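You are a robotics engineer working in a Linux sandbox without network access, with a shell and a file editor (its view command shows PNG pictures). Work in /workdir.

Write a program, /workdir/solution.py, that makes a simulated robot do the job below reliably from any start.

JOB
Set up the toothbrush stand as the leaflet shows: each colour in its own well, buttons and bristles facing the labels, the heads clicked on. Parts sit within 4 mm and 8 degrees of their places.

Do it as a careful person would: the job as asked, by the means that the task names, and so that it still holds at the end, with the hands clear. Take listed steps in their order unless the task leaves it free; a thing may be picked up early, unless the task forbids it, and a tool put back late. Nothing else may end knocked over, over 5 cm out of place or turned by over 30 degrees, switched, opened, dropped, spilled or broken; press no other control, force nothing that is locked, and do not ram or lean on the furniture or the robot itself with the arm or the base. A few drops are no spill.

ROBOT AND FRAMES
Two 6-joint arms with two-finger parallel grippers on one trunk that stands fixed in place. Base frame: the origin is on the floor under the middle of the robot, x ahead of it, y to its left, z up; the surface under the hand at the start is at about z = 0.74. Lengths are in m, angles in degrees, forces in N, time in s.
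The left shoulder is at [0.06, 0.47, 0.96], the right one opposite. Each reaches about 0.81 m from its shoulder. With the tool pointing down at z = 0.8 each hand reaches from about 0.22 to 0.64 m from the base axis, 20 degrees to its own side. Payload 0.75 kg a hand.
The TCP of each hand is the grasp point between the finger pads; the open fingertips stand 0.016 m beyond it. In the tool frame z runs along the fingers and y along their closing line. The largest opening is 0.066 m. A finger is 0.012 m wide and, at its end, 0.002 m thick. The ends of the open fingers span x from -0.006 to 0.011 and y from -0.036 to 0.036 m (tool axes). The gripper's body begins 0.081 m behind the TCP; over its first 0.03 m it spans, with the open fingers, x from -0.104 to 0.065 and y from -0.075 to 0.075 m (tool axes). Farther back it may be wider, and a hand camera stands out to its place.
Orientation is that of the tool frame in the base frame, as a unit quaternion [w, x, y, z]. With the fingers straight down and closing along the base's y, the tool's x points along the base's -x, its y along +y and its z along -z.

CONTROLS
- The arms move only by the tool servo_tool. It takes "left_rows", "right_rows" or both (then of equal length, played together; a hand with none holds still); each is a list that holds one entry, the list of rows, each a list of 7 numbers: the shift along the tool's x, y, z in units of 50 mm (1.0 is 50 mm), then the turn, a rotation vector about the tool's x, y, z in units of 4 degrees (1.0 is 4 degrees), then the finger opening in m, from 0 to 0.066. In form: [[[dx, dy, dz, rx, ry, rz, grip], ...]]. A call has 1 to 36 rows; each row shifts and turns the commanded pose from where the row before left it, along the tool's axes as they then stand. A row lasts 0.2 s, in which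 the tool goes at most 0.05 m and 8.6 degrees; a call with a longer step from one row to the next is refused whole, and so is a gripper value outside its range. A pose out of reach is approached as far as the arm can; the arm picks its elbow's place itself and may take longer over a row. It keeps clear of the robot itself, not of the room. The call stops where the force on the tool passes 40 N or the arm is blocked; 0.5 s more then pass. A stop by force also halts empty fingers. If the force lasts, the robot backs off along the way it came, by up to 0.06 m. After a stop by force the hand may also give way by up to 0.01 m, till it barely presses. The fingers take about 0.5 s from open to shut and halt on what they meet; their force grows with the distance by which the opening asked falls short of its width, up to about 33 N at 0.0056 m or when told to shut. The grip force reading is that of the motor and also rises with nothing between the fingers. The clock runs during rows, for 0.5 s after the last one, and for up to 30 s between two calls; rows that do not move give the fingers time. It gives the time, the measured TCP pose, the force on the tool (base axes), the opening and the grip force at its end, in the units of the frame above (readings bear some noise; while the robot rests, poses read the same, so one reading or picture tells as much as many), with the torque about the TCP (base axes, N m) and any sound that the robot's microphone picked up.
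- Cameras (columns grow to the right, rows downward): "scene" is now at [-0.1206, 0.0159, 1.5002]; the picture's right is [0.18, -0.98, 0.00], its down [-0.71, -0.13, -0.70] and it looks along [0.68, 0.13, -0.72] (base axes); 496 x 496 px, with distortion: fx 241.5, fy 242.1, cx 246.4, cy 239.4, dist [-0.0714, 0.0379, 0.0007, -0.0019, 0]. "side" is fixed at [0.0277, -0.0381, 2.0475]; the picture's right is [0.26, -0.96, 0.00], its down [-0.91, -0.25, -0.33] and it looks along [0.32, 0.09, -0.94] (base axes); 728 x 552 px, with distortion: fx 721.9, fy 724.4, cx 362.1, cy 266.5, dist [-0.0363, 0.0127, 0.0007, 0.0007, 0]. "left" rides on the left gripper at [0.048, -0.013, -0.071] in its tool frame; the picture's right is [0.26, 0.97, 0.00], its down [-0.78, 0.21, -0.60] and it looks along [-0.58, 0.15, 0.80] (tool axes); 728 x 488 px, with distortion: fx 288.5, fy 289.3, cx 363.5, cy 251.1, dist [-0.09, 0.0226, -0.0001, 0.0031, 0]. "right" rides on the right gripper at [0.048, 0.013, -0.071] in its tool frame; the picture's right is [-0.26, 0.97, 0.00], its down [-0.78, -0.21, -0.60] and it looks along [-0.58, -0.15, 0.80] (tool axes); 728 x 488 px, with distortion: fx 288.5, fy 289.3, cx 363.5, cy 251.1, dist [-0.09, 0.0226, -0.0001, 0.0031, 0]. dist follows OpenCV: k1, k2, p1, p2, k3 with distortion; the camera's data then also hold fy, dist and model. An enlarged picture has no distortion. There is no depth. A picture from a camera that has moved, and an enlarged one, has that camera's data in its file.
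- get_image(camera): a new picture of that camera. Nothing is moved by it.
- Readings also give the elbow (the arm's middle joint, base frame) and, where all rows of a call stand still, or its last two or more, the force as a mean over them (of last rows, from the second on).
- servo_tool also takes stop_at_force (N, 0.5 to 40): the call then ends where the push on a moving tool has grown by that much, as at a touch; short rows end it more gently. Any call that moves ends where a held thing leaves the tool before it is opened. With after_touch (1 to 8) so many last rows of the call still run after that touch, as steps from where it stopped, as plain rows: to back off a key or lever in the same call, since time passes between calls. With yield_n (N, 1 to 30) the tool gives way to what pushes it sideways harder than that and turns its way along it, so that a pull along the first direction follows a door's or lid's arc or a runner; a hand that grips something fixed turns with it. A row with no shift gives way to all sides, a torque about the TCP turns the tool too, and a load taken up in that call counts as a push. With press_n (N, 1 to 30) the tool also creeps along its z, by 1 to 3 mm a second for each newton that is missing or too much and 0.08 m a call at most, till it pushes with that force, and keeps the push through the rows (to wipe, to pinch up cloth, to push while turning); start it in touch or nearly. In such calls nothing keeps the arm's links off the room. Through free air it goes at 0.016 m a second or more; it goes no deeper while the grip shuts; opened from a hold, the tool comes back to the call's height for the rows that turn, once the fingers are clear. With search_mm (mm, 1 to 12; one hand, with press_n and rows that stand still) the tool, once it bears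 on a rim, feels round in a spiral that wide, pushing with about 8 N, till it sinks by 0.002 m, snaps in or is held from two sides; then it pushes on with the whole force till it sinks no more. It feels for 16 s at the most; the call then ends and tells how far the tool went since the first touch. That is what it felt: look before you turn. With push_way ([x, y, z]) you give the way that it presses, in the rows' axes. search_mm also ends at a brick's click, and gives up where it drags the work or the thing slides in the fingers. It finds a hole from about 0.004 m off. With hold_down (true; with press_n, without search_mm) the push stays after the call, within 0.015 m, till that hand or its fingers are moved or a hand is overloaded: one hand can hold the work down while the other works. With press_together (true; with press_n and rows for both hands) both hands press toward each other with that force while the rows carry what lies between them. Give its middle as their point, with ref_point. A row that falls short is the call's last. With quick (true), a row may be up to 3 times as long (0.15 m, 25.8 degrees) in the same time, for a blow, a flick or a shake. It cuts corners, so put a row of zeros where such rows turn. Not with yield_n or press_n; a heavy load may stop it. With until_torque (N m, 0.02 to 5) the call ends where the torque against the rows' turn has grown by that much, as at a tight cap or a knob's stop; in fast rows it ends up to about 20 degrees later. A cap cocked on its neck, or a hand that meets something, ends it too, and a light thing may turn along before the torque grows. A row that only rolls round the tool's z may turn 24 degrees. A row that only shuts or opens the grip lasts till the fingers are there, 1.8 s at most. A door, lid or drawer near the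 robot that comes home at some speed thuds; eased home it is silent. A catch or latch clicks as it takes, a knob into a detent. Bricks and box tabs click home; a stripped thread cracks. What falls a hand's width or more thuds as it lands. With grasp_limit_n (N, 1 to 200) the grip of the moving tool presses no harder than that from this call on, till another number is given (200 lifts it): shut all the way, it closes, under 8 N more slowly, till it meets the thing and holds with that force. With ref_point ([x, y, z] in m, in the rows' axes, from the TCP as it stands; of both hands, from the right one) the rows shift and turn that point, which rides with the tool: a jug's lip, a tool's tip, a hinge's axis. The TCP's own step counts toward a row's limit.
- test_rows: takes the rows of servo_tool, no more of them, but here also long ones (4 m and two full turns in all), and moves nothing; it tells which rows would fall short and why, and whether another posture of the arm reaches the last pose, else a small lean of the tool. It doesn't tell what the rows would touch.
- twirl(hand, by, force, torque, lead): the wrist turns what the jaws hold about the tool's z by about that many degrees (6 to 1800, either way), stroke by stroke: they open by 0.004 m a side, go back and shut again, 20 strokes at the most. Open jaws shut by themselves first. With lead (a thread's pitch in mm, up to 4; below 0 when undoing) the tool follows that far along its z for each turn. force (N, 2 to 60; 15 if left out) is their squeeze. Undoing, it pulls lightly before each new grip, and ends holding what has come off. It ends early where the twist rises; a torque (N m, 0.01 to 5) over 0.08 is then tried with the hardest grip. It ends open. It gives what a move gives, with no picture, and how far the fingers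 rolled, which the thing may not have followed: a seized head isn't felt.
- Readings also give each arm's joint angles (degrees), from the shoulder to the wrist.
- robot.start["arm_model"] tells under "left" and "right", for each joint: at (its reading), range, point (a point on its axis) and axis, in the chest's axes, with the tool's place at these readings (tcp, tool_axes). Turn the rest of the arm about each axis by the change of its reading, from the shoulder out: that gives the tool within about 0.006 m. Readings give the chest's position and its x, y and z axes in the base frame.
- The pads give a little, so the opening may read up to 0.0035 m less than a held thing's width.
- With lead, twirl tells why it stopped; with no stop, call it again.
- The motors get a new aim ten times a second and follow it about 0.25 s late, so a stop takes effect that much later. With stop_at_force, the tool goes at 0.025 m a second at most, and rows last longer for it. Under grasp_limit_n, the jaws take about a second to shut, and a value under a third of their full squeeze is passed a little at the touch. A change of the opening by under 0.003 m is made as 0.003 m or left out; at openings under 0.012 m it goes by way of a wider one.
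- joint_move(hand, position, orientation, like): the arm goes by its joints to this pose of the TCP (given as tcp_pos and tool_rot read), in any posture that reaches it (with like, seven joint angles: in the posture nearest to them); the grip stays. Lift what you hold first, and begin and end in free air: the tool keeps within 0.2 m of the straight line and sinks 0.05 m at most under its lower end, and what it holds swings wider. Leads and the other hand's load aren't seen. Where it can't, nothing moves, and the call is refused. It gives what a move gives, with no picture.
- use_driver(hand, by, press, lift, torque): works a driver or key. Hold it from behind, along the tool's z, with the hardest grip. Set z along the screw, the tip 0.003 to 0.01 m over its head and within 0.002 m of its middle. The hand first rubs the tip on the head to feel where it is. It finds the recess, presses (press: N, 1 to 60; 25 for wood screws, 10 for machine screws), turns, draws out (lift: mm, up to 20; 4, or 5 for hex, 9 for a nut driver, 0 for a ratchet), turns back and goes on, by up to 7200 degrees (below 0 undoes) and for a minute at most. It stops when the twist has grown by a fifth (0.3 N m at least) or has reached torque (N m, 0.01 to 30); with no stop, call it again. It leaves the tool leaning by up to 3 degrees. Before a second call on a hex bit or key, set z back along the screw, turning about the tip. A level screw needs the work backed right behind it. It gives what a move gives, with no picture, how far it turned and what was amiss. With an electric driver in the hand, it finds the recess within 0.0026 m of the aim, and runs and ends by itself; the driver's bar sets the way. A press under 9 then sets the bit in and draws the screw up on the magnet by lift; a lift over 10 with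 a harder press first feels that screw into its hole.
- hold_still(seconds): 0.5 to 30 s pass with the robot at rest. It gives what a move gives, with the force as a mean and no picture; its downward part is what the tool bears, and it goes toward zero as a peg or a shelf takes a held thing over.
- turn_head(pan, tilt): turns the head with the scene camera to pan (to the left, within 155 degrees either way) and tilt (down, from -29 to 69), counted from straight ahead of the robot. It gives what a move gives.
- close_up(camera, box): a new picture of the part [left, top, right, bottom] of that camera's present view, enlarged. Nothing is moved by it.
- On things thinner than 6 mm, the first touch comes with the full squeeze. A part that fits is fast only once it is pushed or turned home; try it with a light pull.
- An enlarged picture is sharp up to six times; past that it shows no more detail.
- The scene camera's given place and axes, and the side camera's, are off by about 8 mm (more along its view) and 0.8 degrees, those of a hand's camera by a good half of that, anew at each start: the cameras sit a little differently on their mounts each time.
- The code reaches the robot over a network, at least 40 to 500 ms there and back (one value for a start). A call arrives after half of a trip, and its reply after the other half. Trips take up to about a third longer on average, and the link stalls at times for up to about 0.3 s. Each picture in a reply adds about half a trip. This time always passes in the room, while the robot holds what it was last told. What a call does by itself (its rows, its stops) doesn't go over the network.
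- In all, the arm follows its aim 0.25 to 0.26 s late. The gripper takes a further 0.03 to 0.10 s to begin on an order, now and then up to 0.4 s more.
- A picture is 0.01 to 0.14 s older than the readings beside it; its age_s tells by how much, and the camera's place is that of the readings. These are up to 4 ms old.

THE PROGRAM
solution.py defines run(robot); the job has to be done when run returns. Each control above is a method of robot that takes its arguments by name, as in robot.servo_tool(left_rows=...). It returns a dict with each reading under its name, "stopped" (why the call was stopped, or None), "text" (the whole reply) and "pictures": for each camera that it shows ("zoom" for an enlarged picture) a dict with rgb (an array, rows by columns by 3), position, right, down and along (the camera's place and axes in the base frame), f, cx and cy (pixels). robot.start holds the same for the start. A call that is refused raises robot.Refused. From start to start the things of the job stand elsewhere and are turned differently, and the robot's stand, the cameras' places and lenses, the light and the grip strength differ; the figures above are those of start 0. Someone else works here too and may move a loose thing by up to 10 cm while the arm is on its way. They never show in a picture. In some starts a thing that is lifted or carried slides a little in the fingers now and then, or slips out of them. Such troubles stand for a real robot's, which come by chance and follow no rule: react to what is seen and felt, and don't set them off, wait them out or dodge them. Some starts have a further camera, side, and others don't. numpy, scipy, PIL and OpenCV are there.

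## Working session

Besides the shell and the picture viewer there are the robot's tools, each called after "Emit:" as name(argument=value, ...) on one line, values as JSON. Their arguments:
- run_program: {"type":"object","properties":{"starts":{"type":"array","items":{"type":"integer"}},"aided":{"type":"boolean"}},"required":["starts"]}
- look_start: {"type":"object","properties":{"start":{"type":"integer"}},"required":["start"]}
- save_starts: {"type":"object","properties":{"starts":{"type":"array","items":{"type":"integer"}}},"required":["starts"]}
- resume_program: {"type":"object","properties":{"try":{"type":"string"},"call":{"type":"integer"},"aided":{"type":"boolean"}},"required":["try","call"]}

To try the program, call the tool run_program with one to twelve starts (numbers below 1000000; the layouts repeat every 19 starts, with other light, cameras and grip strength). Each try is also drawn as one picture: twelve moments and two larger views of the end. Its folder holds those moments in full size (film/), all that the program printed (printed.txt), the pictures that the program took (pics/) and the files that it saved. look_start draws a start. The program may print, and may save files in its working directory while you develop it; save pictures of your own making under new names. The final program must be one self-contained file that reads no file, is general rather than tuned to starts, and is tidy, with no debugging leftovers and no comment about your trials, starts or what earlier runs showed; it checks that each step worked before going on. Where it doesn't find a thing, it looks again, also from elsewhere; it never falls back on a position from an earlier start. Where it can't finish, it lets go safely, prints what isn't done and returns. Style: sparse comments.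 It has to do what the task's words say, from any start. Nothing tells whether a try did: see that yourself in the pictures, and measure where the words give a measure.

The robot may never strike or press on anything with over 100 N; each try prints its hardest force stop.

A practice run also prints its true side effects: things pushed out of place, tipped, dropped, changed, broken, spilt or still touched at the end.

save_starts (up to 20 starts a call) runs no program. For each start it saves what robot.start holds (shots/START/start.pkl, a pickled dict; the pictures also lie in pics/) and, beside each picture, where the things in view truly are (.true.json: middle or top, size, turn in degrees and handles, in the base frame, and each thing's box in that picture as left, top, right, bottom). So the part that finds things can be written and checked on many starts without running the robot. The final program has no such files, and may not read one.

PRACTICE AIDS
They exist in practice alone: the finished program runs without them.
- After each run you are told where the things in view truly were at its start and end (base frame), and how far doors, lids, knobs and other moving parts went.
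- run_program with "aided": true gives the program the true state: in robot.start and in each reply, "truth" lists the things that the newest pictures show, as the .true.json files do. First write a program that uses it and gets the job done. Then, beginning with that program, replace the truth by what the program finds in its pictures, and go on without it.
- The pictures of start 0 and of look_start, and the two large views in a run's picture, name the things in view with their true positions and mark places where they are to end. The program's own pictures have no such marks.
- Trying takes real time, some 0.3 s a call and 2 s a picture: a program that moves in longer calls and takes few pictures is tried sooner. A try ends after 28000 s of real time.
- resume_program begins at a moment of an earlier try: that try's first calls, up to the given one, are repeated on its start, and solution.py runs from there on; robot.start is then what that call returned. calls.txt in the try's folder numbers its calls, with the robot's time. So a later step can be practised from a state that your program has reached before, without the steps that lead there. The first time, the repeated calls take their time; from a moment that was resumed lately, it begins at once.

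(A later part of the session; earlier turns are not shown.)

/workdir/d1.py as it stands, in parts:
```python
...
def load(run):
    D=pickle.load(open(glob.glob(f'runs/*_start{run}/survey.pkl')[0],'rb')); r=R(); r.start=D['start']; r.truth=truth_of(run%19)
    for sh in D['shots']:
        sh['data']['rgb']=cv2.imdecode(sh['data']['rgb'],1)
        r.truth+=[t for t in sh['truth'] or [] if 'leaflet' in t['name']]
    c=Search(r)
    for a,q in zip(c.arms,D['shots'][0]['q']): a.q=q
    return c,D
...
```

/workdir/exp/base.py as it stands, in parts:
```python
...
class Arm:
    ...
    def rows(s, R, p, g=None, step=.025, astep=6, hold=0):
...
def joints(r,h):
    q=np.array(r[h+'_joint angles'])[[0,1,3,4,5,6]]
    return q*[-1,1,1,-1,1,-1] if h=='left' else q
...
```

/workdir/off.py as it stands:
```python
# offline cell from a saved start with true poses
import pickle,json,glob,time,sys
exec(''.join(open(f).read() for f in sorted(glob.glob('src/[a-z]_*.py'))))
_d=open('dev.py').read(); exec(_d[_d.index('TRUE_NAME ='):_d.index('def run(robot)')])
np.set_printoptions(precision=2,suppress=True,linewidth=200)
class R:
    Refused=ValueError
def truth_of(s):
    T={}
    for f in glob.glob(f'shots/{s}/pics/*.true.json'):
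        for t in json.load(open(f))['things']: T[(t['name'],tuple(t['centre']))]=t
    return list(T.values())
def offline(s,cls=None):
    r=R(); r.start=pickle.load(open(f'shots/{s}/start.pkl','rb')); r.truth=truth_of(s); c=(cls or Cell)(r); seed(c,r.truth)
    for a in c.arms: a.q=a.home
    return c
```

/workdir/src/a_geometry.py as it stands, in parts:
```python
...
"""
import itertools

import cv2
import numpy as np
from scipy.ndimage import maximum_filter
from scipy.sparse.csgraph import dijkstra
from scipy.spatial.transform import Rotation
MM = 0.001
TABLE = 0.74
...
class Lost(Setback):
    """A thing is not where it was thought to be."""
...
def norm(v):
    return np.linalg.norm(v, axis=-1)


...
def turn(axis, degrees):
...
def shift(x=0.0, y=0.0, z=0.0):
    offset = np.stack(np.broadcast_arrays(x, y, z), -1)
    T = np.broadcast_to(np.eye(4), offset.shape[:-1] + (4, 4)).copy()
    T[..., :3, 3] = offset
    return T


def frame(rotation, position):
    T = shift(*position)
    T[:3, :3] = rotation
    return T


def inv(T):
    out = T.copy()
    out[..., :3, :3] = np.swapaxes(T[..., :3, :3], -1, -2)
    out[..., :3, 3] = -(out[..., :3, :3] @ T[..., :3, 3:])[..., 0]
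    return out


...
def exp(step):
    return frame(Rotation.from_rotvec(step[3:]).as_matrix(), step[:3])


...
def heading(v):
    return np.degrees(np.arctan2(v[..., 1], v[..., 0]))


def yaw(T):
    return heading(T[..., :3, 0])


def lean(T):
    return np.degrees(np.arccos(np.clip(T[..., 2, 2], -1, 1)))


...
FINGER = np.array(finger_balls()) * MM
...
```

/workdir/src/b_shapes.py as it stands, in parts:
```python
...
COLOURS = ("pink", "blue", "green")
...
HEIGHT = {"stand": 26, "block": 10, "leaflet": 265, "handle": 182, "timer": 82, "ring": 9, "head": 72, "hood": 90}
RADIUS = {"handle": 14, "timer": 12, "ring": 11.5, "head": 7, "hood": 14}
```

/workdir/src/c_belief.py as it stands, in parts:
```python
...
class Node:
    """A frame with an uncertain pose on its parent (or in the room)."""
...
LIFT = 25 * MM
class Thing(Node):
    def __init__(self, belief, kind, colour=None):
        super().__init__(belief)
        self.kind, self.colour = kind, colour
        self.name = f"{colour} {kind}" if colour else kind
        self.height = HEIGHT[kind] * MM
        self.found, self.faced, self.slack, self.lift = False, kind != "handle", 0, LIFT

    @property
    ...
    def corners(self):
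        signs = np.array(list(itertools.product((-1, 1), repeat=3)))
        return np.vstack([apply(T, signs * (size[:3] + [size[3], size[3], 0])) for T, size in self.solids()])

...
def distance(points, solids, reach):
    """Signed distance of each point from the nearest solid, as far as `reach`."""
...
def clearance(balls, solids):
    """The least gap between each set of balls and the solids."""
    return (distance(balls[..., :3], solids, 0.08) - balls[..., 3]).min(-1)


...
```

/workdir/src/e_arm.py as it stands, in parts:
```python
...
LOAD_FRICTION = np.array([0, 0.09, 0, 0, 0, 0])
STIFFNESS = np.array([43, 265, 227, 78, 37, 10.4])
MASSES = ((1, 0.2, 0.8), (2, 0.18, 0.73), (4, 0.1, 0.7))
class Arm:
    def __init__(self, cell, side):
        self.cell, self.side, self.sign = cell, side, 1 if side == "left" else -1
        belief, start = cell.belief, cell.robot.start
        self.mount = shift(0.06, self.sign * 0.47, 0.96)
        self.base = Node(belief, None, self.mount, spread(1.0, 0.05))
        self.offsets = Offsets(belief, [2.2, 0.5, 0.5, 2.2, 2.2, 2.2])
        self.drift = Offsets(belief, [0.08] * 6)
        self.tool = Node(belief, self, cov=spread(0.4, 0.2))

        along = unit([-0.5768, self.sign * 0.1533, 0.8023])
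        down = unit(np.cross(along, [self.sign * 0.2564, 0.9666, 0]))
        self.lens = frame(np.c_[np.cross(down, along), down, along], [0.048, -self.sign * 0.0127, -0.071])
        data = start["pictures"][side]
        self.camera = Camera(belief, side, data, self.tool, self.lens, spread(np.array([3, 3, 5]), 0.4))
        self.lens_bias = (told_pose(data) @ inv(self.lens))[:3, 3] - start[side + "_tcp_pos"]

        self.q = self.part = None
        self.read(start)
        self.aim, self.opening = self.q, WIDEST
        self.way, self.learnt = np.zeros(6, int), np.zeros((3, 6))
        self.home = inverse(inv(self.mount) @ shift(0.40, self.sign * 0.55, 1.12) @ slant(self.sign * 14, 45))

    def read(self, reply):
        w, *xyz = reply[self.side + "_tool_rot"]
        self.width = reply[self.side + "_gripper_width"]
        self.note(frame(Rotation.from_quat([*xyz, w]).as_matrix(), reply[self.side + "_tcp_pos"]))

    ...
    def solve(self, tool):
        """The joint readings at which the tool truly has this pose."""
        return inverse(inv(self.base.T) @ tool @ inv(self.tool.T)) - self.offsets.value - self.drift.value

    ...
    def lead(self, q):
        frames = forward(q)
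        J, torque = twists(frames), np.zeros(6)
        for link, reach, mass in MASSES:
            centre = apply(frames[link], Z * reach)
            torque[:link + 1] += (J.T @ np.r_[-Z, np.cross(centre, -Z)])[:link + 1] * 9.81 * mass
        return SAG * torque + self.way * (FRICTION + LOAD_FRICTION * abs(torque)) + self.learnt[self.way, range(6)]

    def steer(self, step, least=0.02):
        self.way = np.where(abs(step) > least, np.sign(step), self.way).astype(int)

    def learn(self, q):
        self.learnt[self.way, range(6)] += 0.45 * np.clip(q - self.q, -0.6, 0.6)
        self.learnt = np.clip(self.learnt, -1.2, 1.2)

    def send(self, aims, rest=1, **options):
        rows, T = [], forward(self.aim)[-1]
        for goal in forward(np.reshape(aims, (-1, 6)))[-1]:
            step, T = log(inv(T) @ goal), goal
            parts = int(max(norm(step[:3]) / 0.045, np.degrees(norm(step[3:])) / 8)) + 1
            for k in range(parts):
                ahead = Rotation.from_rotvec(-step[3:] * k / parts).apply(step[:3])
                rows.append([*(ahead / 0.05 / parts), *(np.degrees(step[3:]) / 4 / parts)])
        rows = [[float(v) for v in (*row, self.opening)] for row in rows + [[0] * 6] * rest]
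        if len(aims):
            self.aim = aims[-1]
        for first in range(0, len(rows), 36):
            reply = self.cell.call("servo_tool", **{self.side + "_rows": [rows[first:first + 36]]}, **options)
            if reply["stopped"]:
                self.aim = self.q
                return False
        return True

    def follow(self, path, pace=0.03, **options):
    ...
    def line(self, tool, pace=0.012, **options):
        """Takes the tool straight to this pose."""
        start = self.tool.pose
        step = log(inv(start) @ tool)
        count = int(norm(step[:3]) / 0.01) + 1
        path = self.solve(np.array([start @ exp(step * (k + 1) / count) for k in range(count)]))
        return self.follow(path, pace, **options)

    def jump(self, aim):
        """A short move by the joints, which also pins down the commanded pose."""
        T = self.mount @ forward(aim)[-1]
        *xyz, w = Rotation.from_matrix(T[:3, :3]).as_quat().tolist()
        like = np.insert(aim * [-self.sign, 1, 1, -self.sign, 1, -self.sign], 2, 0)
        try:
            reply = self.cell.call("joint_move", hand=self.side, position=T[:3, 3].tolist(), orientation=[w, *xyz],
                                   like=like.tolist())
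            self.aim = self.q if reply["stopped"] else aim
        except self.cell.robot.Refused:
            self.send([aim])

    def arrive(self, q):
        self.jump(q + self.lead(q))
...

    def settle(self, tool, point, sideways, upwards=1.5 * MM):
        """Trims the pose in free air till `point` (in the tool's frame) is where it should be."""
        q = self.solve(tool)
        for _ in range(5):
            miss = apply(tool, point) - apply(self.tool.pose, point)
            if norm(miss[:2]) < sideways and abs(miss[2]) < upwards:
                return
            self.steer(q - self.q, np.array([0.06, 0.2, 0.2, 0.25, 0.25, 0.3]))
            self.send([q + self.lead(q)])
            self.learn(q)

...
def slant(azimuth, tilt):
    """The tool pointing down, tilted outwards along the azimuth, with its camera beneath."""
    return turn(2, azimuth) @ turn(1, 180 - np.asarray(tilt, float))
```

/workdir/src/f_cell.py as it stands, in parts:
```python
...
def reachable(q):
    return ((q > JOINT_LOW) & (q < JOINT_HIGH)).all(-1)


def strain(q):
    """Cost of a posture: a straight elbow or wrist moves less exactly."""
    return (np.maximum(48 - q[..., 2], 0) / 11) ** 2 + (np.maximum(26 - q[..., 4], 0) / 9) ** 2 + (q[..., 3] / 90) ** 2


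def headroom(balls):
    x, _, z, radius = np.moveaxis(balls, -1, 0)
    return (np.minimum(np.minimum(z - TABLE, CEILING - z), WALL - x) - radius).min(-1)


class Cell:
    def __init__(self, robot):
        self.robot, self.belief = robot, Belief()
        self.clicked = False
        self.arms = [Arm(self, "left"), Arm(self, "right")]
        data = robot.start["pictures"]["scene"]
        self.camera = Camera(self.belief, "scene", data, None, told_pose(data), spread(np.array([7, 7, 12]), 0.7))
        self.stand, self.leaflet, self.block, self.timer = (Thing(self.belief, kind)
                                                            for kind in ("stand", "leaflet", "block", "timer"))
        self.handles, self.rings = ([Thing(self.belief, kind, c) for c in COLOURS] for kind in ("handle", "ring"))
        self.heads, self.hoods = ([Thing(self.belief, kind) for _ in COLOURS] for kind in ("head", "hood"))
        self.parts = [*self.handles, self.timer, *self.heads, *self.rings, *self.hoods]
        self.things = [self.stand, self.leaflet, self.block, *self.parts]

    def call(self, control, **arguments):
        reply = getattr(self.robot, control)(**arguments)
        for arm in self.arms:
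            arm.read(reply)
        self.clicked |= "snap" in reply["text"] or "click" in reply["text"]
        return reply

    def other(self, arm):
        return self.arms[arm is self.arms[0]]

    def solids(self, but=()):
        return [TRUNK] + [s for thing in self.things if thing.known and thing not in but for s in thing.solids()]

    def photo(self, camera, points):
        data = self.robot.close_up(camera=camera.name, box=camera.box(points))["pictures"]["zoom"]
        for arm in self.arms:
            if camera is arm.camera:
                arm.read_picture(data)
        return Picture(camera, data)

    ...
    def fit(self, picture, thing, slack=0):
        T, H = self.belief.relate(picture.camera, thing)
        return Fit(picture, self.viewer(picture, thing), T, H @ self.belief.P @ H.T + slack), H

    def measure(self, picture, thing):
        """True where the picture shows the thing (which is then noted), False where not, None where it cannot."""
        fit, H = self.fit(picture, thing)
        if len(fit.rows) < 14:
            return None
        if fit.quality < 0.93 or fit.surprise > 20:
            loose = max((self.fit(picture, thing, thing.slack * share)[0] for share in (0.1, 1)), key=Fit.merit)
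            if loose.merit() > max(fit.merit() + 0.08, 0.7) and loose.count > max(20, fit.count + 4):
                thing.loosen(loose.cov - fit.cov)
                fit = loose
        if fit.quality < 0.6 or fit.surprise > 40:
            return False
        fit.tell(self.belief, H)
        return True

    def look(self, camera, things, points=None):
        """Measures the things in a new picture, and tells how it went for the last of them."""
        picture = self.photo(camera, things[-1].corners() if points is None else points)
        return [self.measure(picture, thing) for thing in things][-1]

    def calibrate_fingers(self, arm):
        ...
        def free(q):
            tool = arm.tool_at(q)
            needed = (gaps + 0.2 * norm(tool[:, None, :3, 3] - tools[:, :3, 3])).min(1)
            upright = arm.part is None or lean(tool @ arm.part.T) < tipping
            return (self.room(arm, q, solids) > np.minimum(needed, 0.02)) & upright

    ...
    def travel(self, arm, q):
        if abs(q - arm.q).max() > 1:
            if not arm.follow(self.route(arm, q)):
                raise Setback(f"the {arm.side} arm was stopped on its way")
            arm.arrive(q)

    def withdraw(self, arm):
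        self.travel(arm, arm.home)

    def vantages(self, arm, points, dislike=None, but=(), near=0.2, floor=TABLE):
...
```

View /workdir/start0/pics/000_scene.png

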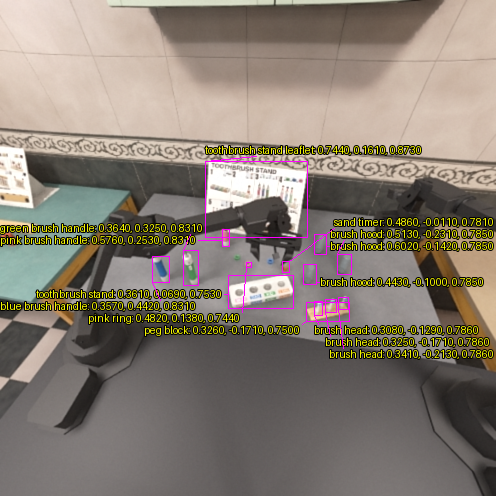

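View /workdir/start0/pics/000_side.png

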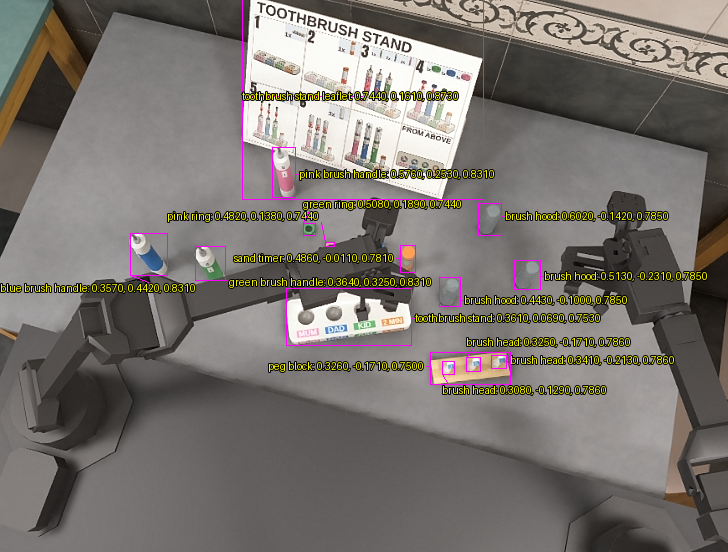

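```bash
cd /workdir && cat exp/x4.py; cat exp/x7.py; cat runs/018_start0/printed.txt | tail -n +150 | grep -v TEXT | cut -c1-200; cat t4.py; cat summ.py
```

```text
def begin(cell):
    for arm in cell.arms:
        up = shift(z=1.12 - arm.tool.pose[2, 3]) @ arm.tool.pose
        arm.line(shift(*(arm.mount[:3, 3] - up[:3, 3]) * [.15, .15, 0]) @ up, .03)
    for arm in cell.arms:
        arm.follow([arm.home]); arm.arrive(arm.home)
def prepare(cell):
    begin(cell)
    pic = cell.photo(cell.camera, np.array([(x, y, TABLE) for x in (.2, .7) for y in (-.35, .65)]))
    names = {t['name'] for t in cell.robot.truth}
    seed(cell, cell.robot.truth + [t for t in cell.robot.start['truth'] if t['name'] not in names])
    for h in cell.heads: h.rest(cell.block, inv(cell.block.pose) @ h.pose, spread(np.array([.7, .7, .2]), np.array([.3, .3, 2])), IN_SEAT)
    for arm in cell.arms:
        arm.grip(.04); cell.calibrate_fingers(arm)
    for arm in cell.arms:
        for k in range(3):
            qs = cell.vantages(arm, cell.stand.corners(), near=.42 - .04 * k, across=None if k == 0 else arm.camera.pose[:3, 3])
            qs = [q for q in qs if arm.tool_at(q)[2, 3] > 1.0]
            cell.travel(arm, qs[0])
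            cell.look(arm.camera, [cell.stand], apply(cell.stand.pose, apply(inv(cell.stand.pose), cell.stand.corners()) * (1.5 if k == 0 else 1)))
        cell.travel(arm, arm.home)
    cell.look(cell.camera, [cell.stand, cell.block, cell.timer], np.vstack([cell.stand.corners(), cell.block.corners()]))
def do(cell, seat, part):
    cost, arm, grip, pose, final = plan_move(Station(cell, part, part.pose).check_room(), seat.station(cell, part), True)
    T = inv(seat.host.pose) @ pose
    cell.take(arm, part, grip); cell.insert(arm, seat, T)
    if part.kind == 'head':
        cell.press_home(arm, seat, T); cell.look(cell.other(arm).camera, [seat.host, part]); print(dev6(inv(seat.host.pose @ T) @ part.pose))
    cell.let_go(arm, part); seat.host.loosen(seat.host.slack * .01)
    part.rest(seat.host, T, spread(np.array([.4, .4, .5]), np.array([.5, .5, 2])), IN_SEAT)
    cell.look(arm.camera, [seat.host, part]); cell.look(cell.other(arm).camera, [seat.host, part])
    print('   seated', dev6(inv(T) @ part.T), [(t['foot_top_z'], t['tilt'], t['yaw']) for t in cell.robot.truth if norm(np.array(t['centre'][:2]) - part.pose[:2, 3]) < .01])
    checkpoint(cell)
def experiment(cell):
    prepare(cell)
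    do(cell, Seat([], cell.stand, (78, 4, 10), 16), cell.timer)
    h = cell.handles[2]
    do(cell, Seat([], cell.stand, (26, 4, 6), 20), h)
    do(cell, Seat([], h, (0, 0, 150), 32), cell.rings[2])
    do(cell, Seat([], h, (0, 0, 159), 23), cell.heads[0])
    do(cell, Seat([], h, (0, 0, 150), 82), cell.hoods[1])
RESUME = '/workdir/runs/018_start0/state0119.pkl'
def experiment(cell):
    left, arm = cell.arms; part = cell.heads[2]; cell.withdraw(left)
    grips = Grips(part); st = Station(cell, part, part.pose).check_room(); ti = 5
    good = np.flatnonzero(st.costs[arm][ti] < 12); print(AZIMUTHS[good])
    def tyaw():
        cell.photo(cell.camera, part.corners()); c = true_poses(cell.robot.truth, part)
        return yaw(min(c, key=lambda T: norm(T[:3, 3] - part.pose[:3, 3])))
    base = part.pose.copy(); y = tyaw()
    mid = good[len(good) // 2]
    for k in (good[::2] if len(good) < 26 else good[len(good) // 2 - 12:len(good) // 2 + 13:2]):
        hold, back = grips.poses[ti, k], grips.backs[ti, k]
        arm.grip(grips.width + PLAY); cell.travel(arm, arm.solve(base @ back)); cell.look(arm.camera, [part]); base[:3, 3] = part.pose[:3, 3]
        arm.glide(base @ back); arm.glide(base @ hold); arm.settle(base @ hold, grips.pad, .6 * MM)
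        az = heading(arm.tool.pose[:3, 1]); arm.grip(0, grasp_limit_n=200); w0 = arm.width
        arm.line(shift(z=.004) @ arm.tool.pose); y1 = tyaw(); cell.call('hold_still', seconds=30); y2 = tyaw(); w1 = arm.width
        arm.line(base @ hold); arm.grip(grips.width + PLAY); arm.line(base @ back); y3 = tyaw()
        print('RES closing line', round(wrap(az - y)), '->', round(wrap(az - y1)), round(wrap(az - y2)), round(wrap(az - y3)), 'width', w0, w1); y = y3
      push [-0.8 -0.5 13.6 -0.3  0.4  0.1] 3 [ 2.5 -1.4  4.2] [0. 0. 0. 0. 0. 0.]
      push [-2.3 -0.9 11.9 -0.2  0.5  0.2] 6 [ 1.6 -1.1  9.6] [ 0.   -0.01  0.13  0.06 -0.39  0.1 ]
      push [-3.5 -2.2  7.9 -0.4  1.2 -0.4] 9 [-0.8 -0.2 11.1] [ 0.06  0.11  0.09 -0.19 -0.79  0.5 ]
      push [-1.3 -0.1  6.3  0.   0.1  0.1] 12 [ 5.3 -5.  19.1] [ 0.08  0.23  0.23  0.09 -1.79  0.15]
      push [-2.4 -0.9  5.5 -0.   0.3 -0.1] 15 [-2.6  4.7 17.7] [ 0.1   0.35  0.07 -0.05 -1.78  0.32]
      push [-2.8 -0.6  5.2  0.   0.5 -0.2] 18 [-0.7  1.3 23.2] [ 0.11  0.54 -0.15 -0.   -1.94  0.22]
      push [-3.4 -1.2 -0.5 -0.4  1.1 -0. ] 21 [-0.3 -1.6 25.3] [ 0.1   0.72 -0.3   0.01 -2.25  0.07]
      push [-1.7 -0.1 -0.7 -0.   0.2 -0.1] 24 [ 4.7 -4.2 33. ] [ 0.09  0.82 -0.15  0.09 -3.21  0.05]
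      push [-1.6 -0.2 -0.8  0.1  0.2 -0. ] 27 [ 4.9 -6.5 36.6] [ 0.05  0.95 -0.3   0.18 -3.31 -0.08]
      push [-1.8 -0.3 -1.1  0.1  0.2 -0. ] 30 [ 4.5 -4.1 39.7] [ 0.07  1.09 -0.47  0.03 -3.34  0.01]
      push [-3.7 -1.1 -2.7 -0.3  0.6  0. ] 33 [-0.9  0.2 38.8] [ 0.09  1.24 -0.67 -0.13 -3.37  0.1 ]
  STOP 178 stopped in row 2 (left hand): the force on the tool passed its limit at 40 N (the readings are from after the stop); the commanded pose is now the mea
      push [-3.9 -0.8 -2.5 -0.3  0.7  0. ] 36 [-1.7  4.4 -1.8] [ 0.08  1.48 -0.85 -0.04 -3.84  0.07]
      push [-1.3 -0.9 -1.  -0.4 -0.1 -0.2] 0 [-6.   6.8 -0.6] 0
   look right 39  handle:0.88/s6/n16/d0.3 head:0.87/s2/n87/LOOSE2/d2.6
[ 0.17 -0.22  0.8   1.27 -0.68  2.85]
   look left 40  handle:1.00/s0/n19/d0.1 head:0.98/s2/n93/LOOSE2/d0.6
   look right 41  handle:- head:0.90/s17/n103/d1.2
   seated [ 1.14  0.49 -0.67 -0.03 -1.19  6.41] [([0.746, 0.928], 0, -64.0), ([0.896, 0.905], 0, -104.0), ([0.905, 0.977], 1, -57.0)]
hood left tilt 35 call 184
   look left 42  hood:0.92/s2/n84/d0.7
   width 0.0274
   look left 43  handle:- hood:0.93/s0/n81/d0.7
   look scene 44  handle:0.97/s5/n89/d0.2 hood:0.90/s2/n41/d0.8
   look right 45  handle:- hood:0.94/s5/n72/d0.3
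      line [ 1.1  0.2 88.3 -0.1 -0.   0. ]
      line [ 1.1 -0.1 87.7 -0.1 -0.  -0. ]
      settle [ 0.4  0.2 86.3  0.   0.   0. ]
      line [-0.  -1.3 72.8 -0.2  0.1 -0.3]
      line [ 0.6  0.1 60.1  0.   0.   0. ]
      line [-0.2 -0.5 48.3  0.   0.1 -0.2]
      line [-0.4 -1.  35.1 -0.   0.1 -0.4]
      line [-0.9 -1.4 21.9 -0.1  0.2 -0.5]
      line [-0.3 -0.3  9.7  0.  -0.1  0. ]
      line [-0.2  0.7  0.4 -0.   0.2  0.1]
   look left 46  hood:0.88/s0/n81/d0.0
   look left 47  handle:0.79/s1/n53/d0.1 hood:0.90/s2/n84/LOOSE2/d1.6
   look right 48  handle:0.65/s1/n20/d0.0 hood:0.90/s20/n84/d0.8
   seated [-1.21  0.51 -0.56 -0.08  0.43  5.45] [([0.896, 0.986], 0, -49.0), ([0.746, 0.928], 0, -64.0), ([0.896, 0.905], 0, -106.0), ([0.905, 0.977], 1, -57.0)]
real 351 cpu 15
exec(open('off.py').read())
for s in map(int,sys.argv[1:]):
    c=offline(s); t0=time.time(); print('start',s)
    if not all(t.known for t in c.parts): continue
    stages=[[Seat([c.timer],c.stand,(78,4,6),20)],[Seat([h],c.stand,(x,4,6),20) for h,x in zip(c.handles,WELLS)],
      [Seat([r],h,(0,0,150),32) for r,h in zip(c.rings,c.handles)],[Seat(c.heads,h,(0,0,159),23) for h in c.handles],[Seat(c.hoods,h,(0,0,150),82) for h in c.handles]]
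    for seats in stages:
        out=[]
        while seats:
            seat=next_seat(c,seats); seats.remove(seat); free=[p for p in seat.parts if p.parent is None]
            for k in range(4):
                plans=[(plan_move(Station(c,p,p.pose).check_room(),seat.station(c,p)),p) for p in free]
                (cost,arm,g,pose,final),p=min(plans,key=lambda x:x[0][0]); free=[p]
                out.append(f"{p.kind[:4]} {arm.side[0]} t{TILTS[g//72]} c{cost:.1f}"+('' if final else f' via{pose[:2,3]}'))
                if final: p.put(seat.host,inv(seat.host.pose)@pose,0); break
                p.put(None,pose,0)
        print('   ',' | '.join(out))
    print('    cpu',round(time.time()-t0))
import pickle, json, glob, numpy as np
from PIL import Image, ImageDraw
for s in range(19):
    st=pickle.load(open(f'shots/{s}/start.pkl','rb'))
    T={}
    for f in glob.glob(f'shots/{s}/pics/*.true.json'):
        for t in json.load(open(f))['things']:
            T[(t['name'],tuple(t['centre']))]=t
    print(s, list(st['pictures']), st['left_tcp_pos'], st['right_tcp_pos'], st['head pan, tilt'], np.round(st['pictures']['scene']['position'],3))
    print('   ', '; '.join(f"{t['name'].replace('brush ','').replace('tooth','')} {t['centre'][0]:.2f},{t['centre'][1]:.2f} y{t['yaw']:.0f}" for k,t in sorted(T.items())))
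    if s<19: print('   ', {t['name'].split()[-1]:(t['size'],t['foot_top_z'][0]) for k,t in sorted(T.items())}) if s<3 else None
W=Image.new('RGB',(5*400,4*300))
for s in range(19):
    m=Image.open(f'shots/{s}/pics/000_scene.png').crop((80,120,420,375)).resize((400,300),Image.LANCZOS)
    ImageDraw.Draw(m).text((3,3),str(s),fill='red')
    W.paste(m,((s%5)*400,(s//5)*300))
W.save('pics/all.png')
```

```bash
cd /workdir && cat exp/x5.py exp/x6.py; cut -c1-170 runs/019_start0/printed.txt | head -40;  cut -c1-170 runs/020_start0/printed.txt | head -30; head -30 runs/018_start0/calls.txt | cut -c1-200; tail -2 runs/018_start0/calls.txt | cut -c1-200
```

```text
RESUME = '/workdir/runs/018_start0/state0119.pkl'
def experiment(cell):
    h = cell.handles[2]; seat = Seat([], h, (0, 0, 159), 23); part = cell.heads[0]
    r = cell.arms[1]
    cell.withdraw(cell.arms[0])
    for z, x in ((.93, .27), (1.0, .22)):
        cell.travel(r, r.solve(shift(x, -.3, z) @ slant(70, 45))); d = cell.robot.get_image(camera='right')
        pickle.dump(r.camera.pose, open(f'cam{cell.robot.n}.pkl', 'wb'))
    cost, arm, grip, pose, final = plan_move(Station(cell, part, part.pose).check_room(), seat.station(cell, part), True)
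    T = inv(seat.host.pose) @ pose
    cell.take(arm, part, grip)
    above = lambda z: shift(z=z) @ h.pose @ T @ inv(part.T)
    off = lambda: dev6(inv(h.pose @ T) @ part.pose)
    cell.travel(arm, arm.solve(above(.038))); cell.sight(arm, h, T)
    print('true', true_error(cell, part), true_error(cell, h), 'call', cell.robot.n)
    checkpoint(cell)
    for method in ('rows', 'jump', 'rows', 'jump'):
      for step in (.0015, .003):
        arm.glide(above(.06)); arm.glide(above(.052)); E = []; D = []
        for k in range(8):
            z = .052 - step * (k + 1); q = arm.solve(above(z)); arm.steer(q - arm.solve(above(z + step)))
            (arm.jump if method == 'jump' else lambda a: arm.send([a]))(q + arm.lead(q))
            E.append(off()[:3] - [0, 0, z * 1e3]); D.append(arm.q - q)
        E = np.array(E); print(method, step, 'mean', E.mean(0), 'sd', E.std(0), 'step sd', np.diff(E, axis=0).std(0), 'joints', np.std(D, 0)); print(E.T.round(1))
RESUME = '/workdir/runs/019_start0/state0145.pkl'
def experiment(cell):
    h = cell.handles[2]; seat = Seat([], h, (0, 0, 159), 23); part = cell.heads[0]; arm, r = cell.arms
    T = seat.T
    above = lambda z, d=(0, 0): shift(z=z) @ h.pose @ T @ shift(*d) @ inv(part.T)
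    off = lambda: dev6(inv(h.pose @ T) @ part.pose)
    cell.sight(arm, h, T)
    for cam in (arm.camera, r.camera): cell.look(cam, [part], apply(part.pose, [[0, 0, .05], [0, 0, .072]]))
    for d in ((0, 0), (1, 0), (-1, 0), (0, 1), (0, -1), (2, 0), (-2, 0), (0, 2), (0, -2), (1.5, 1.5), (0, 0)):
        d = np.array(d) * MM; arm.glide(above(.042, d)); arm.glide(above(.033, d)); E = [off()]; z = .033
        while z > .0165:
            z -= .0015; q = arm.solve(above(z, d)); nominal = q - arm.solve(above(z + .0015, d))
            arm.steer(np.where(abs(nominal) > .06, nominal, (q - arm.q) * (abs(q - arm.q) > [.04, .2, .2, .2, .2, .3])))
            arm.jump(q + arm.lead(q))
            if z > .0235: arm.learn(q)
            E.append(off())
        print('offset', d * 1e3); print(np.array(E)[:, :3].T.round(1))
        arm.glide(above(.036, d))
    cell.sight(arm, h, T); checkpoint(cell); print('call', cell.robot.n)
    cell.withdraw(r); cell.withdraw(arm)
    for a, t in ((r, cell.heads[1]), (r, cell.heads[2])):
        pts = apply(t.pose, [[0, 0, .05], [0, 0, .072]]); qs = cell.vantages(a, pts, near=.16); done = []
        for q in qs:
            e = unit((a.tool_at(q) @ a.camera.T)[:3, 3] - pts[1])
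            if all(e @ o < .88 for o in done) and len(done) < 5:
                done.append(e); cell.travel(a, q); cell.look(a.camera, [cell.block], cell.block.corners()); cell.look(a.camera, [t], pts)
    print('block', yaw(cell.block.pose), [yaw(t.pose) for t in cell.heads[1:]])
  TEXT 124 ['taken']
  TEXT 127 ['taken']
head left tilt 35 call 127
   look left 0  head:0.91/s3/n103/d0.6
   width 0.0125
   look left 1  handle:0.80/s1/n54/d0.1 head:0.87/s2/n90/d1.8
   look scene 2  handle:0.95/s4/n148/d0.2 head:0.86/s3/n35/LOOSE2/d6.9
   look right 3  handle:0.88/s2/n65/d0.0 head:0.89/s4/n92/LOOSE2/d7.2
true [ 2.2  2.   0.2 -3.2] [ 0.8  0.5  0.7 -0.1] call 145
rows 0.0015 mean [-0.46  0.63 -0.06] sd [0.24 0.13 0.41] step sd [0.29 0.2  0.68] joints [0.02 0.05 0.08 0.08 0.07 0.11]
[[-0.2 -0.5 -0.8 -0.7 -0.6 -0.6 -0.  -0.4]
 [ 0.7  0.6  0.6  0.4  0.6  0.6  0.9  0.5]
 [-0.1  0.5 -0.3  0.1 -0.8 -0.4  0.6 -0. ]]
rows 0.003 mean [-0.45  0.71  0.55] sd [0.53 0.53 0.63] step sd [0.56 0.47 0.76] joints [0.02 0.1  0.14 0.31 0.1  0.38]
[[ 0.5 -0.2 -0.7 -0.7 -0.6 -0.3 -0.1 -1.4]
 [ 0.1  0.  -0.   1.1  1.2  1.2  1.3  0.7]
 [ 0.   0.2  0.3 -0.4  1.2  1.3  1.4  0.5]]
jump 0.0015 mean [ 0.21 -0.9  -0.29] sd [0.24 0.14 0.2 ] step sd [0.25 0.11 0.33] joints [0.03 0.04 0.08 0.12 0.06 0.14]
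[[ 0.7  0.3  0.2 -0.1  0.2  0.   0.2  0.2]
 [-0.8 -0.8 -0.9 -0.9 -0.9 -0.8 -0.9 -1.2]
 [-0.1 -0.1 -0.6 -0.4  0.  -0.5 -0.2 -0.4]]
jump 0.003 mean [-0.3  -0.27 -0.51] sd [0.38 0.37 0.25] step sd [0.5  0.21 0.23] joints [0.03 0.04 0.08 0.09 0.04 0.1 ]
[[-0.9 -0.4 -0.5 -0.3  0.   0.4 -0.6 -0.1]
 [ 0.1  0.1  0.  -0.  -0.4 -0.3 -0.9 -0.8]
 [-0.8 -0.8 -0.6 -0.4 -0.1 -0.2 -0.6 -0.6]]
rows 0.0015 mean [-0.64  0.26 -0.54] sd [0.45 0.19 0.6 ] step sd [0.34 0.18 0.67] joints [0.04 0.09 0.14 0.1  0.11 0.07]
[[-0.3 -0.  -0.7 -0.5 -0.3 -0.7 -1.2 -1.5]
 [-0.1  0.3  0.4  0.5  0.5  0.3  0.2  0. ]
 [-0.1  0.5 -0.  -1.5 -1.1 -0.9 -0.8 -0.4]]
rows 0.003 mean [-0.48  0.35 -1.13] sd [0.54 0.31 0.95] step sd [0.66 0.23 1.15] joints [0.03 0.14 0.24 0.12 0.38 0.12]
[[-0.8 -0.1  0.  -0.3 -1.3 -1.4 -0.1  0.1]
 [ 0.7  0.9  0.5  0.1  0.2 -0.   0.2  0.1]
 [-0.2 -0.3 -0.6 -1.  -3.4 -1.7 -0.8 -1. ]]
jump 0.0015 mean [0.13 0.33 0.28] sd [0.17 0.15 0.53] step sd [0.2  0.21 0.58] joints [0.06 0.07 0.07 0.2  0.11 0.17]
[[-0.   0.   0.   0.2 -0.1  0.3  0.4  0.3]
 [ 0.3  0.7  0.4  0.2  0.2  0.3  0.4  0.1]
 [-1.   0.1  0.6  0.3  0.8  0.3  0.8  0.3]]
jump 0.003 mean [ 0.   -0.28 -0.13] sd [0.19 0.21 0.33] step sd [0.31 0.26 0.35] joints [0.02 0.07 0.1  0.11 0.11 0.11]
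[[-0.1 -0.1 -0.2  0.1 -0.1  0.   0.4 -0.1]
 [-0.1 -0.1 -0.4 -0.  -0.3 -0.6 -0.3 -0.6]
   look left 0  handle:0.83/s1/n54/d0.0 head:0.82/s6/n89/d0.6 [ 1.9  1.3  0.7 -3.1]
   look right 1  handle:0.86/s2/n57/d0.0 head:0.94/s4/n87/d0.2 [ 2.   0.4  0.5 -3.2]
   look left 2  head:NO 0.59/s5/n54/d0.0 [ 2.   0.5  0.6 -3.2]
   look right 3  head:0.66/s0/n56/d0.0 [ 2.   0.5  0.6 -3. ]
offset [0. 0.]
[[ 0.5 -0.1 -0.3  0.3  0.4  0.2 -0.4 -0.5 -0.  -0.3 -0.2  0. ]
 [-2.3  0.4  0.9 -0.5 -0.6 -0.6  0.7  0.1  0.2  1.2  0.8  0.4]
 [32.6 30.7 30.1 28.8 27.3 25.8 22.8 22.5 20.7 20.1 19.2 17.4]]
offset [1. 0.]
[[ 0.6  1.2  1.4  0.9  0.9  0.2  0.2  1.1  1.7  1.4  1.7  2. ]
 [-0.4 -0.   0.1  0.2  0.   1.3  0.8  0.9 -1.4  1.3 -0.2 -0.1]
 [34.2 31.3 29.3 28.4 26.7 24.2 23.7 22.9 21.6 19.8 19.2 18. ]]
offset [-1.  0.]
[[ 1.4 -1.1 -1.1 -1.4 -1.6 -1.1 -0.6 -0.5 -0.5 -0.5 -0.8 -1.1]
 [-1.   0.9 -0.7  0.5 -0.1  0.7  0.9 -1.5 -0.8 -0.1 -0.2  0.1]
 [34.  30.7 29.1 29.  27.3 26.7 24.7 22.9 21.4 20.2 18.6 17.5]]
offset [0. 1.]
[[ 1.2 -0.5 -0.5 -0.2 -1.5 -0.5 -0.5  0.   1.3  1.3  1.5  2.2]
 [-0.4  0.7  0.7  1.   0.7  0.9  0.8  1.   0.9  1.4  1.6  0.8]
 [33.5 30.2 29.9 28.9 24.7 25.  23.3 22.6 22.  21.4 20.6 18.3]]
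offset [ 0. -1.]
[[ 2.3  1.1  0.3 -0.2 -0.  -0.4  0.1  0.6  0.4  0.7 -0.   0.4]
 [-2.2 -0.6  0.2  0.4 -0.4 -2.  -0.5 -1.  -1.  -1.5 -1.1 -1. ]
 [35.7 32.8 29.8 28.3 27.2 24.8 24.8 22.7 21.5 20.3 18.9 17.5]]
offset [2. 0.]
[[ 1.9  2.4  2.5  2.2  1.7  2.8  2.2  2.1  1.6  2.2  1.7  1.9]
 [-0.2 -0.   0.1 -0.4 -0.3  0.3  0.2  0.  -0.4 -0.4 -0.5 -0.8]
 [33.6 31.4 30.3 28.6 27.5 24.5 23.1 22.8 22.  20.2 18.6 17. ]]
offset [-2.  0.]
[[-3.1 -2.2 -2.2 -1.3 -1.9 -1.6 -2.  -1.8 -1.6 -2.  -1.8 -1.7]
1 3.3 s servo_tool
2 6.3 s servo_tool
3 11.9 s servo_tool
4 12.7 s joint_move
5 16.5 s servo_tool
6 17.3 s joint_move
7 17.4 s close_up
8 18.8 s servo_tool
9 18.8 s close_up
10 20.3 s servo_tool
11 20.4 s close_up
12 26.0 s servo_tool
13 26.8 s joint_move
14 26.8 s close_up
15 32.8 s servo_tool
16 33.6 s joint_move
17 33.6 s close_up
18 40.8 s servo_tool
19 41.6 s joint_move
20 41.7 s close_up
21 48.9 s servo_tool
22 49.7 s joint_move
23 55.3 s servo_tool
24 56.1 s joint_move
25 56.2 s close_up
26 62.0 s servo_tool
27 62.8 s joint_move
28 62.8 s close_up
29 69.0 s servo_tool
30 69.8 s joint_move
217 352.9 s close_up
218 353.3 s close_up
```

```bash
cd /workdir && grep -E "RES|^\[" runs/021_start0/printed.txt | cut -c1-200; python3 - <<'E'
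import json,glob
for s in (0,3,7,11):
    T={}
    for f in glob.glob(f'shots/{s}/pics/*.true.json'):
        for t in json.load(open(f))['things']: T[(t['name'],tuple(t['centre']))]=t
    print(s,[(t['name'][-5:],t['yaw']) for k,t in sorted(T.items()) if t['name'] in('brush head','peg block')])
print(json.dumps(list(T.values())[0]))
E
```

```text
[130 135 140 145 150 155 160 165 170 175 180 185 190 195 200 205 210 215 220 225 230 235 240 245 250 350]
RES closing line -135 -> -134 -134 -135 width 0.0122 0.0122
RES closing line -125 -> -130 -131 -130 width 0.0122 0.0122
RES closing line -120 -> -120 -121 -121 width 0.0125 0.0125
RES closing line -111 -> -107 -107 -107 width 0.0129 0.0129
RES closing line -97 -> -97 -96 -96 width 0.0122 0.0122
RES closing line -86 -> -84 -85 -85 width 0.0122 0.0122
RES closing line -75 -> -75 -75 -75 width 0.0125 0.0125
RES closing line -65 -> -63 -63 -63 width 0.0129 0.0129
RES closing line -53 -> -48 -48 -48 width 0.0122 0.0122
RES closing line -38 -> -38 -39 -39 width 0.0122 0.0122
RES closing line -29 -> -33 -33 -33 width 0.0125 0.0125
RES closing line -23 -> -26 -26 -26 width 0.0129 0.0129
RES closing line 79 -> 81 82 82 width 0.0125 0.0125
0 [(' head', -68.0), (' head', -68.0), (' head', -68.0), ('block', -68.0)]
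3 [(' head', -88.0), (' head', -88.0), (' head', -88.0), ('block', -88.0)]
7 [(' head', -92.0), (' head', -92.0), (' head', -92.0), ('block', -92.0)]
11 [(' head', -108.0), (' head', -108.0), (' head', -108.0), ('block', -108.0)]
{"name": "toothbrush stand", "centre": [0.385, 0.136, 0.753], "size": [0.224, 0.08, 0.026], "yaw": -103.0, "tilt": 0, "foot_top_z": [0.74, 0.766], "box": [170, 10, 375, 169]}
```

```bash
cd /workdir && cp -r src src_ctx4 && python3 - <<'E'
import re
def sub(path, old, new, count=1):
    s=open(path).read(); assert old in s, (path, old[:60]); open(path,'w').write(s.replace(old,new,count))
a='src/a_geometry.py'
sub(a,'import itertools\n\nimport cv2','import itertools\nfrom collections import namedtuple\n\nimport cv2')
sub(a,'from scipy.ndimage import maximum_filter\n','')
sub(a,'''def yaw(T):
    return heading(T[..., :3, 0])
''','''def yaw(T):
    return heading(T[..., :3, 0])


def place(T):
    return T[..., :3, 3]
''')
c='src/c_belief.py'
sub(c,'''    def __init__(self, belief, kind, colour=None):
        super().__init__(belief)
''','''    def __init__(self, table, kind, colour=None):
        super().__init__(table.belief, table)
''')
sub(c,'''        self.found, self.faced, self.slack, self.lift = False, kind != "handle", 0, LIFT
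''','''        self.found, self.faced, self.strayed, self.slack, self.lift = False, kind != "handle", False, 0, LIFT
''')
e='src/e_arm.py'
sub(e,'STIFFNESS = np.array([43, 265, 227, 78, 37, 10.4])','STIFFNESS = np.array([43, 265, 227, 78, 95, 10.4])')
sub(e,'self.q = self.part = None','self.q = self.part = self.hold = self.retreat = None')
sub(e,'''            reply = self.cell.call("servo_tool", **{self.side + "_rows": [rows[first:first + 36]]}, **options)
            if reply["stopped"]:
                self.aim = self.q
                return False
        return True
''','''            if not self.drive("servo_tool", **{self.side + "_rows": [rows[first:first + 36]]}, **options):
                return False
        return True

    def drive(self, control, **arguments):
        stopped = self.cell.call(control, **arguments)["stopped"]
        if stopped:
            self.aim = self.q
        if self.part is not None and self.width < (2 * RADIUS[self.part.kind] - 5.5) * MM:
            part, self.part = self.part, None
            raise Lost(part)
        return not stopped
''')
sub(e,'''        try:
            reply = self.cell.call("joint_move", hand=self.side, position=T[:3, 3].tolist(), orientation=[w, *xyz],
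                                   like=like.tolist())
            self.aim = self.q if reply["stopped"] else aim
        except self.cell.robot.Refused:
            self.send([aim])
''','''        before, self.aim = self.aim, aim
        try:
            self.drive("joint_move", hand=self.side, position=place(T).tolist(), orientation=[w, *xyz], like=like.tolist())
        except self.cell.robot.Refused:
            self.aim = before
            self.send([aim])
''')
sub(e,'''    def settle(self''','''    def creep(self, tools, free):
        """Goes from the first of these close poses through the others by the joints, which is steadier than rows."""
        path = self.solve(tools)
        for before, q in zip(path, path[1:]):
            self.steer(q - before)
            self.jump(q + self.lead(q))
            if free:
                self.learn(q)

    def settle(self''')
f='src/f_cell.py'
sub(f,'''        self.stand, self.leaflet, self.block, self.timer = (Thing(self.belief, kind)
                                                            for kind in ("stand", "leaflet", "block", "timer"))
        self.handles, self.rings = ([Thing(self.belief, kind, c) for c in COLOURS] for kind in ("handle", "ring"))
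        self.heads, self.hoods = ([Thing(self.belief, kind) for _ in COLOURS] for kind in ("head", "hood"))
        self.parts = [*self.handles, self.timer, *self.heads, *self.rings, *self.hoods]
        self.things = [self.stand, self.leaflet, self.block, *self.parts]
''','''        self.table = Node(self.belief)
        self.stand, self.leaflet, self.block, self.timer = (Thing(self.table, kind)
                                                            for kind in ("stand", "leaflet", "block", "timer"))
        self.handles, self.rings = ([Thing(self.table, kind, c) for c in COLOURS] for kind in ("handle", "ring"))
        self.heads, self.hoods = ([Thing(self.table, kind) for _ in COLOURS] for kind in ("head", "hood"))
        self.parts = [*self.handles, self.timer, *self.heads, *self.rings, *self.hoods]
        self.things = [self.leaflet, self.stand, self.block, *self.parts]
        self.shunned = []
''')
sub(f,'''        if fit.quality < 0.6 or fit.surprise > 40:
            return False
''','''        if fit.quality < 0.6 or fit.surprise > 40:
            return None if fit.quality > 0.45 or len(fit.rows) < 25 else False
''')
sub(f,'''        """Measures the things in a new picture, and tells how it went for the last of them."""
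        picture = self.photo(camera, things[-1].corners() if points is None else points)
        return [self.measure(picture, thing) for thing in things][-1]
''','''        """Measures the things in a new picture, and tells how it went for each."""
        picture = self.photo(camera, things[-1].corners() if points is None else points)
        return [self.measure(picture, thing) for thing in things]
''')
sub(f,'''    def withdraw(self, arm):
        self.travel(arm, arm.home)
''','''    def free_arms(self):
        return [arm for arm in self.arms if arm.part is None]

    def withdraw(self):
        """Takes the empty hands home."""
        arms = sorted(self.free_arms(), key=lambda arm: -arm.pose[2, 3])
        for arm in arms * 2:
            try:
                self.travel(arm, arm.home)
            except Setback:
                arm.line(shift(z=0.03) @ arm.tool.pose @ shift(z=-0.01))
        for arm in arms:
            self.travel(arm, arm.home)
''')
sub(f,"if abs(q - arm.q).max() > 1:","if abs(q - arm.q).max() > 1.5:")
E
cat > src/g_plan.py <<'E'


# ---------------------------------------------------------------- planning grips

TILTS, AZIMUTHS = np.arange(0, 76, 5), np.arange(0, 360, 5)
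# For each kind: height of the grip (mm), reach of the fingertips past the axis (mm), squeeze (N), best tilt.
GRIPS = {"timer": (74, 8, 14, 25), "handle": (138, 9, 200, 20), "ring": (0, 4.3, 12, 15),
         "head": (14, 7, 200, 45), "hood": (70, 8, 10, 35)}
FACING = ("handle", "head")
PLAY, HOVER, RELAY_COST = 14 * MM, 15 * MM, 5.0

Move = namedtuple("Move", "cost part arm grip seat T")


class Grips:
    """All the ways to hold a part, by tilt and azimuth: the tool's pose in the part's frame."""

    def __init__(self, part):
        height, reach, self.squeeze, best = GRIPS[part.kind]
        tilt, radius = TILTS[:, None] + 0.0 * AZIMUTHS, RADIUS[part.kind]
        sin, cos = np.sin(np.radians(tilt)), np.maximum(np.cos(np.radians(tilt)), 0.01)
        height = np.maximum(height, 2 + 4.6 * sin + reach * cos)
        self.pad = np.array([3.5, 0, 15.35 - reach]) * MM
        self.poses = shift(z=height * MM) @ slant(AZIMUTHS, tilt) @ shift(*-self.pad)
        clear = np.minimum((radius + 12) / np.maximum(sin, 0.01), (HEIGHT[part.kind] - height + 12) / cos)
        self.backs = self.poses @ shift(z=-(clear + reach) * MM)
        self.width = 2 * radius * MM
        self.cost = ((tilt - best) / 32) ** 2
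        if part.kind == "head":  # its stem has eight flats, and rolls if it is held by a corner
            self.cost[:, AZIMUTHS % 45 > 0] = np.inf


class Station:
    """A place where a part is taken up or put down, and what each grip costs there."""

    def __init__(self, cell, part, pose, lift, solids):
        self.cell, self.part, self.solids = cell, part, solids
        self.grips, self.joints, self.costs = Grips(part), {}, {}
        tools = pose @ self.grips.poses
        for arm in cell.arms:
            q = arm.solve(np.array([tools, pose @ self.grips.backs, shift(z=lift) @ tools]))
            cost = strain(q[0]) + 0.5 * strain(q[1:]).max(0)
            for failed in (tool for user, tool in cell.shunned if user is arm):
                cost += 7 * np.exp(-(((tools - failed) / [0.5, 0.5, 0.5, 0.03]) ** 2).sum((-1, -2)))
            smooth = (abs(q - q[0]) < 50).all((0, -1)) & (abs(tools[..., 2, 1]) < 0.1)
            self.joints[arm], self.costs[arm] = q, np.where(reachable(q).all(0) & smooth, cost, np.inf)

    def check_room(self, margin=3 * MM):
        for arm, cost in self.costs.items():
            good = np.isfinite(cost)
            if good.any():
                at, back, up = self.joints[arm][:, good]
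                balls = arm.balls(np.array([at, (at + back) / 2, back, (at + up) / 2, up]), self.grips.width + PLAY)
                body = balls[..., 2 * len(FINGER):, :]
                gap = np.minimum(clearance(balls, self.solids), headroom(body)).min(0)
                cost[good] += np.where(gap > margin, (np.maximum(16 * MM - gap, 0) / (6 * MM)) ** 2, np.inf)
        return self

    def cheapest(self):
        return min((cost + self.grips.cost).min(initial=99) for cost in self.costs.values())


def source_of(cell, part, solids=None):
    """The station where a part is now; in a hand, it has just the one grip."""
    solids = cell.solids(cell.stack(part)) if solids is None else solids
    station = Station(cell, part, part.pose, part.lift, solids)
    for arm in cell.arms:
        if arm.part is part:
            for cost in station.costs.values():
                cost[:] = np.inf
            station.costs[arm][arm.hold] = 0
            return station
    return station.check_room()


class Seat:
    """Where one of these parts goes on its host, and how far above that it first meets the host."""

    def __init__(self, parts, host, position, entry):
        self.parts, self.host, self.T, self.entry = parts, host, shift(*np.array(position) * MM), entry * MM
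        self.part = None

    @property
    def pose(self):
        return self.host.pose @ self.T

    def solids(self):
        return self.parts[0].solids(self.pose)

    def holds(self, part):
        offset = place(inv(self.pose) @ part.pose)
        return norm(offset[:2]) < 3 * MM and offset[2] < self.entry - 5 * MM

    def station(self, cell, part, more=()):
        beneath = cell.stack(self.host) if self.host in cell.handles else []
        return Station(cell, part, self.pose, self.entry + HOVER, cell.solids([part, *beneath]) + list(more))


def turns(fixed, free, arm):
    """For each yaw of the free station, the cost of the best grip that serves both, with that grip's index."""
    steps = np.arange(len(AZIMUTHS))
    turned = np.moveaxis(free.costs[arm][:, (steps[:, None] + steps) % len(steps)], 1, 0)
    total = (fixed.grips.cost + fixed.costs[arm] + turned).reshape(len(steps), -1)
    return total.min(1), total.argmin(1)


def spots(cell, part, more):
    """Free places on the table to put a part down on, with a cost for being near other things."""
    points = np.array([(x, y, TABLE) for x in np.arange(0.23, 0.6, 0.04) for y in np.arange(-0.3, 0.5, 0.04)])
    gaps = distance(points + 5 * MM * Z, cell.solids([part]) + list(more), 0.09)
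    return [(Seat([part], cell.table, point / MM, 0), ((0.09 - gap) / 0.04) ** 2)
            for point, gap in zip(points, gaps) if gap > 0.035]


def plan_move(cell, part, seat, aside=False, more=()):
    """The next move of a part: into its seat, or to a spot on the table from which it gets there better."""
    source, target = source_of(cell, part), seat.station(cell, part).check_room()
    facing = part.kind in FACING

    def best(goal, station, extra):
        moves = []
        for arm in cell.arms:
            cost, grip = turns(source, station, arm)
            k = (cost + extra).argmin()
            moves.append(Move((cost + extra)[k], part, arm, divmod(grip[k], len(AZIMUTHS)), goal,
                              goal.T @ turn(2, AZIMUTHS[k])))
        return min(moves, key=lambda move: move.cost)

    def relay(spot, extra, station):
        onward = np.min([turns(target, station, arm)[0] for arm in cell.arms], 0).clip(max=60)
        return best(spot, station, (onward if facing else onward.min()) + extra + RELAY_COST)

    move = best(seat, target, np.where(aside | (facing & (AZIMUTHS > 0)), np.inf, 0))
    if move.cost > source.cheapest() + target.cheapest() + RELAY_COST:
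        places = [(spot, extra, spot.station(cell, part, more)) for spot, extra in spots(cell, part, more)]
        hopes = np.array([relay(*option).cost for option in places])
        for i in np.argsort(hopes)[:40]:
            if hopes[i] < move.cost:
                places[i][2].check_room()
                move = min(move, relay(*places[i]), key=lambda option: option.cost)
    return move


def next_seat(cell, seats):
    """The seat to fill first, so that it does not bar the way to the others."""
    costs = {}

    def cost(seat, filled):
        if (seat, filled) not in costs:
            more = [solid for other in filled for solid in other.solids()]
            costs[seat, filled] = seat.station(cell, seat.parts[0], more).check_room().cheapest()
        return costs[seat, filled]

    return min(itertools.permutations(seats),
               key=lambda order: sum(cost(seat, frozenset(order[:i])) for i, seat in enumerate(order)))[0]
E
python3 - <<'E'
def sub(path, old, new, count=1):
    s=open(path).read(); assert old in s, (path, old[:60]); open(path,'w').write(s.replace(old,new,count))
f='/workdir/src/f_cell.py'
sub(f,'''    def solids(self, but=()):''','''    def stack(self, thing):
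        """The thing with what it stands in, or with the handle that it is on and all on that."""
        if thing in self.handles:
            return [other for other in self.things if thing in (other, other.parent)]
        return self.stack(thing.parent) if thing.parent in self.handles else [thing, thing.parent]

    def solids(self, but=()):''')
E
```

```text
(no output)
```

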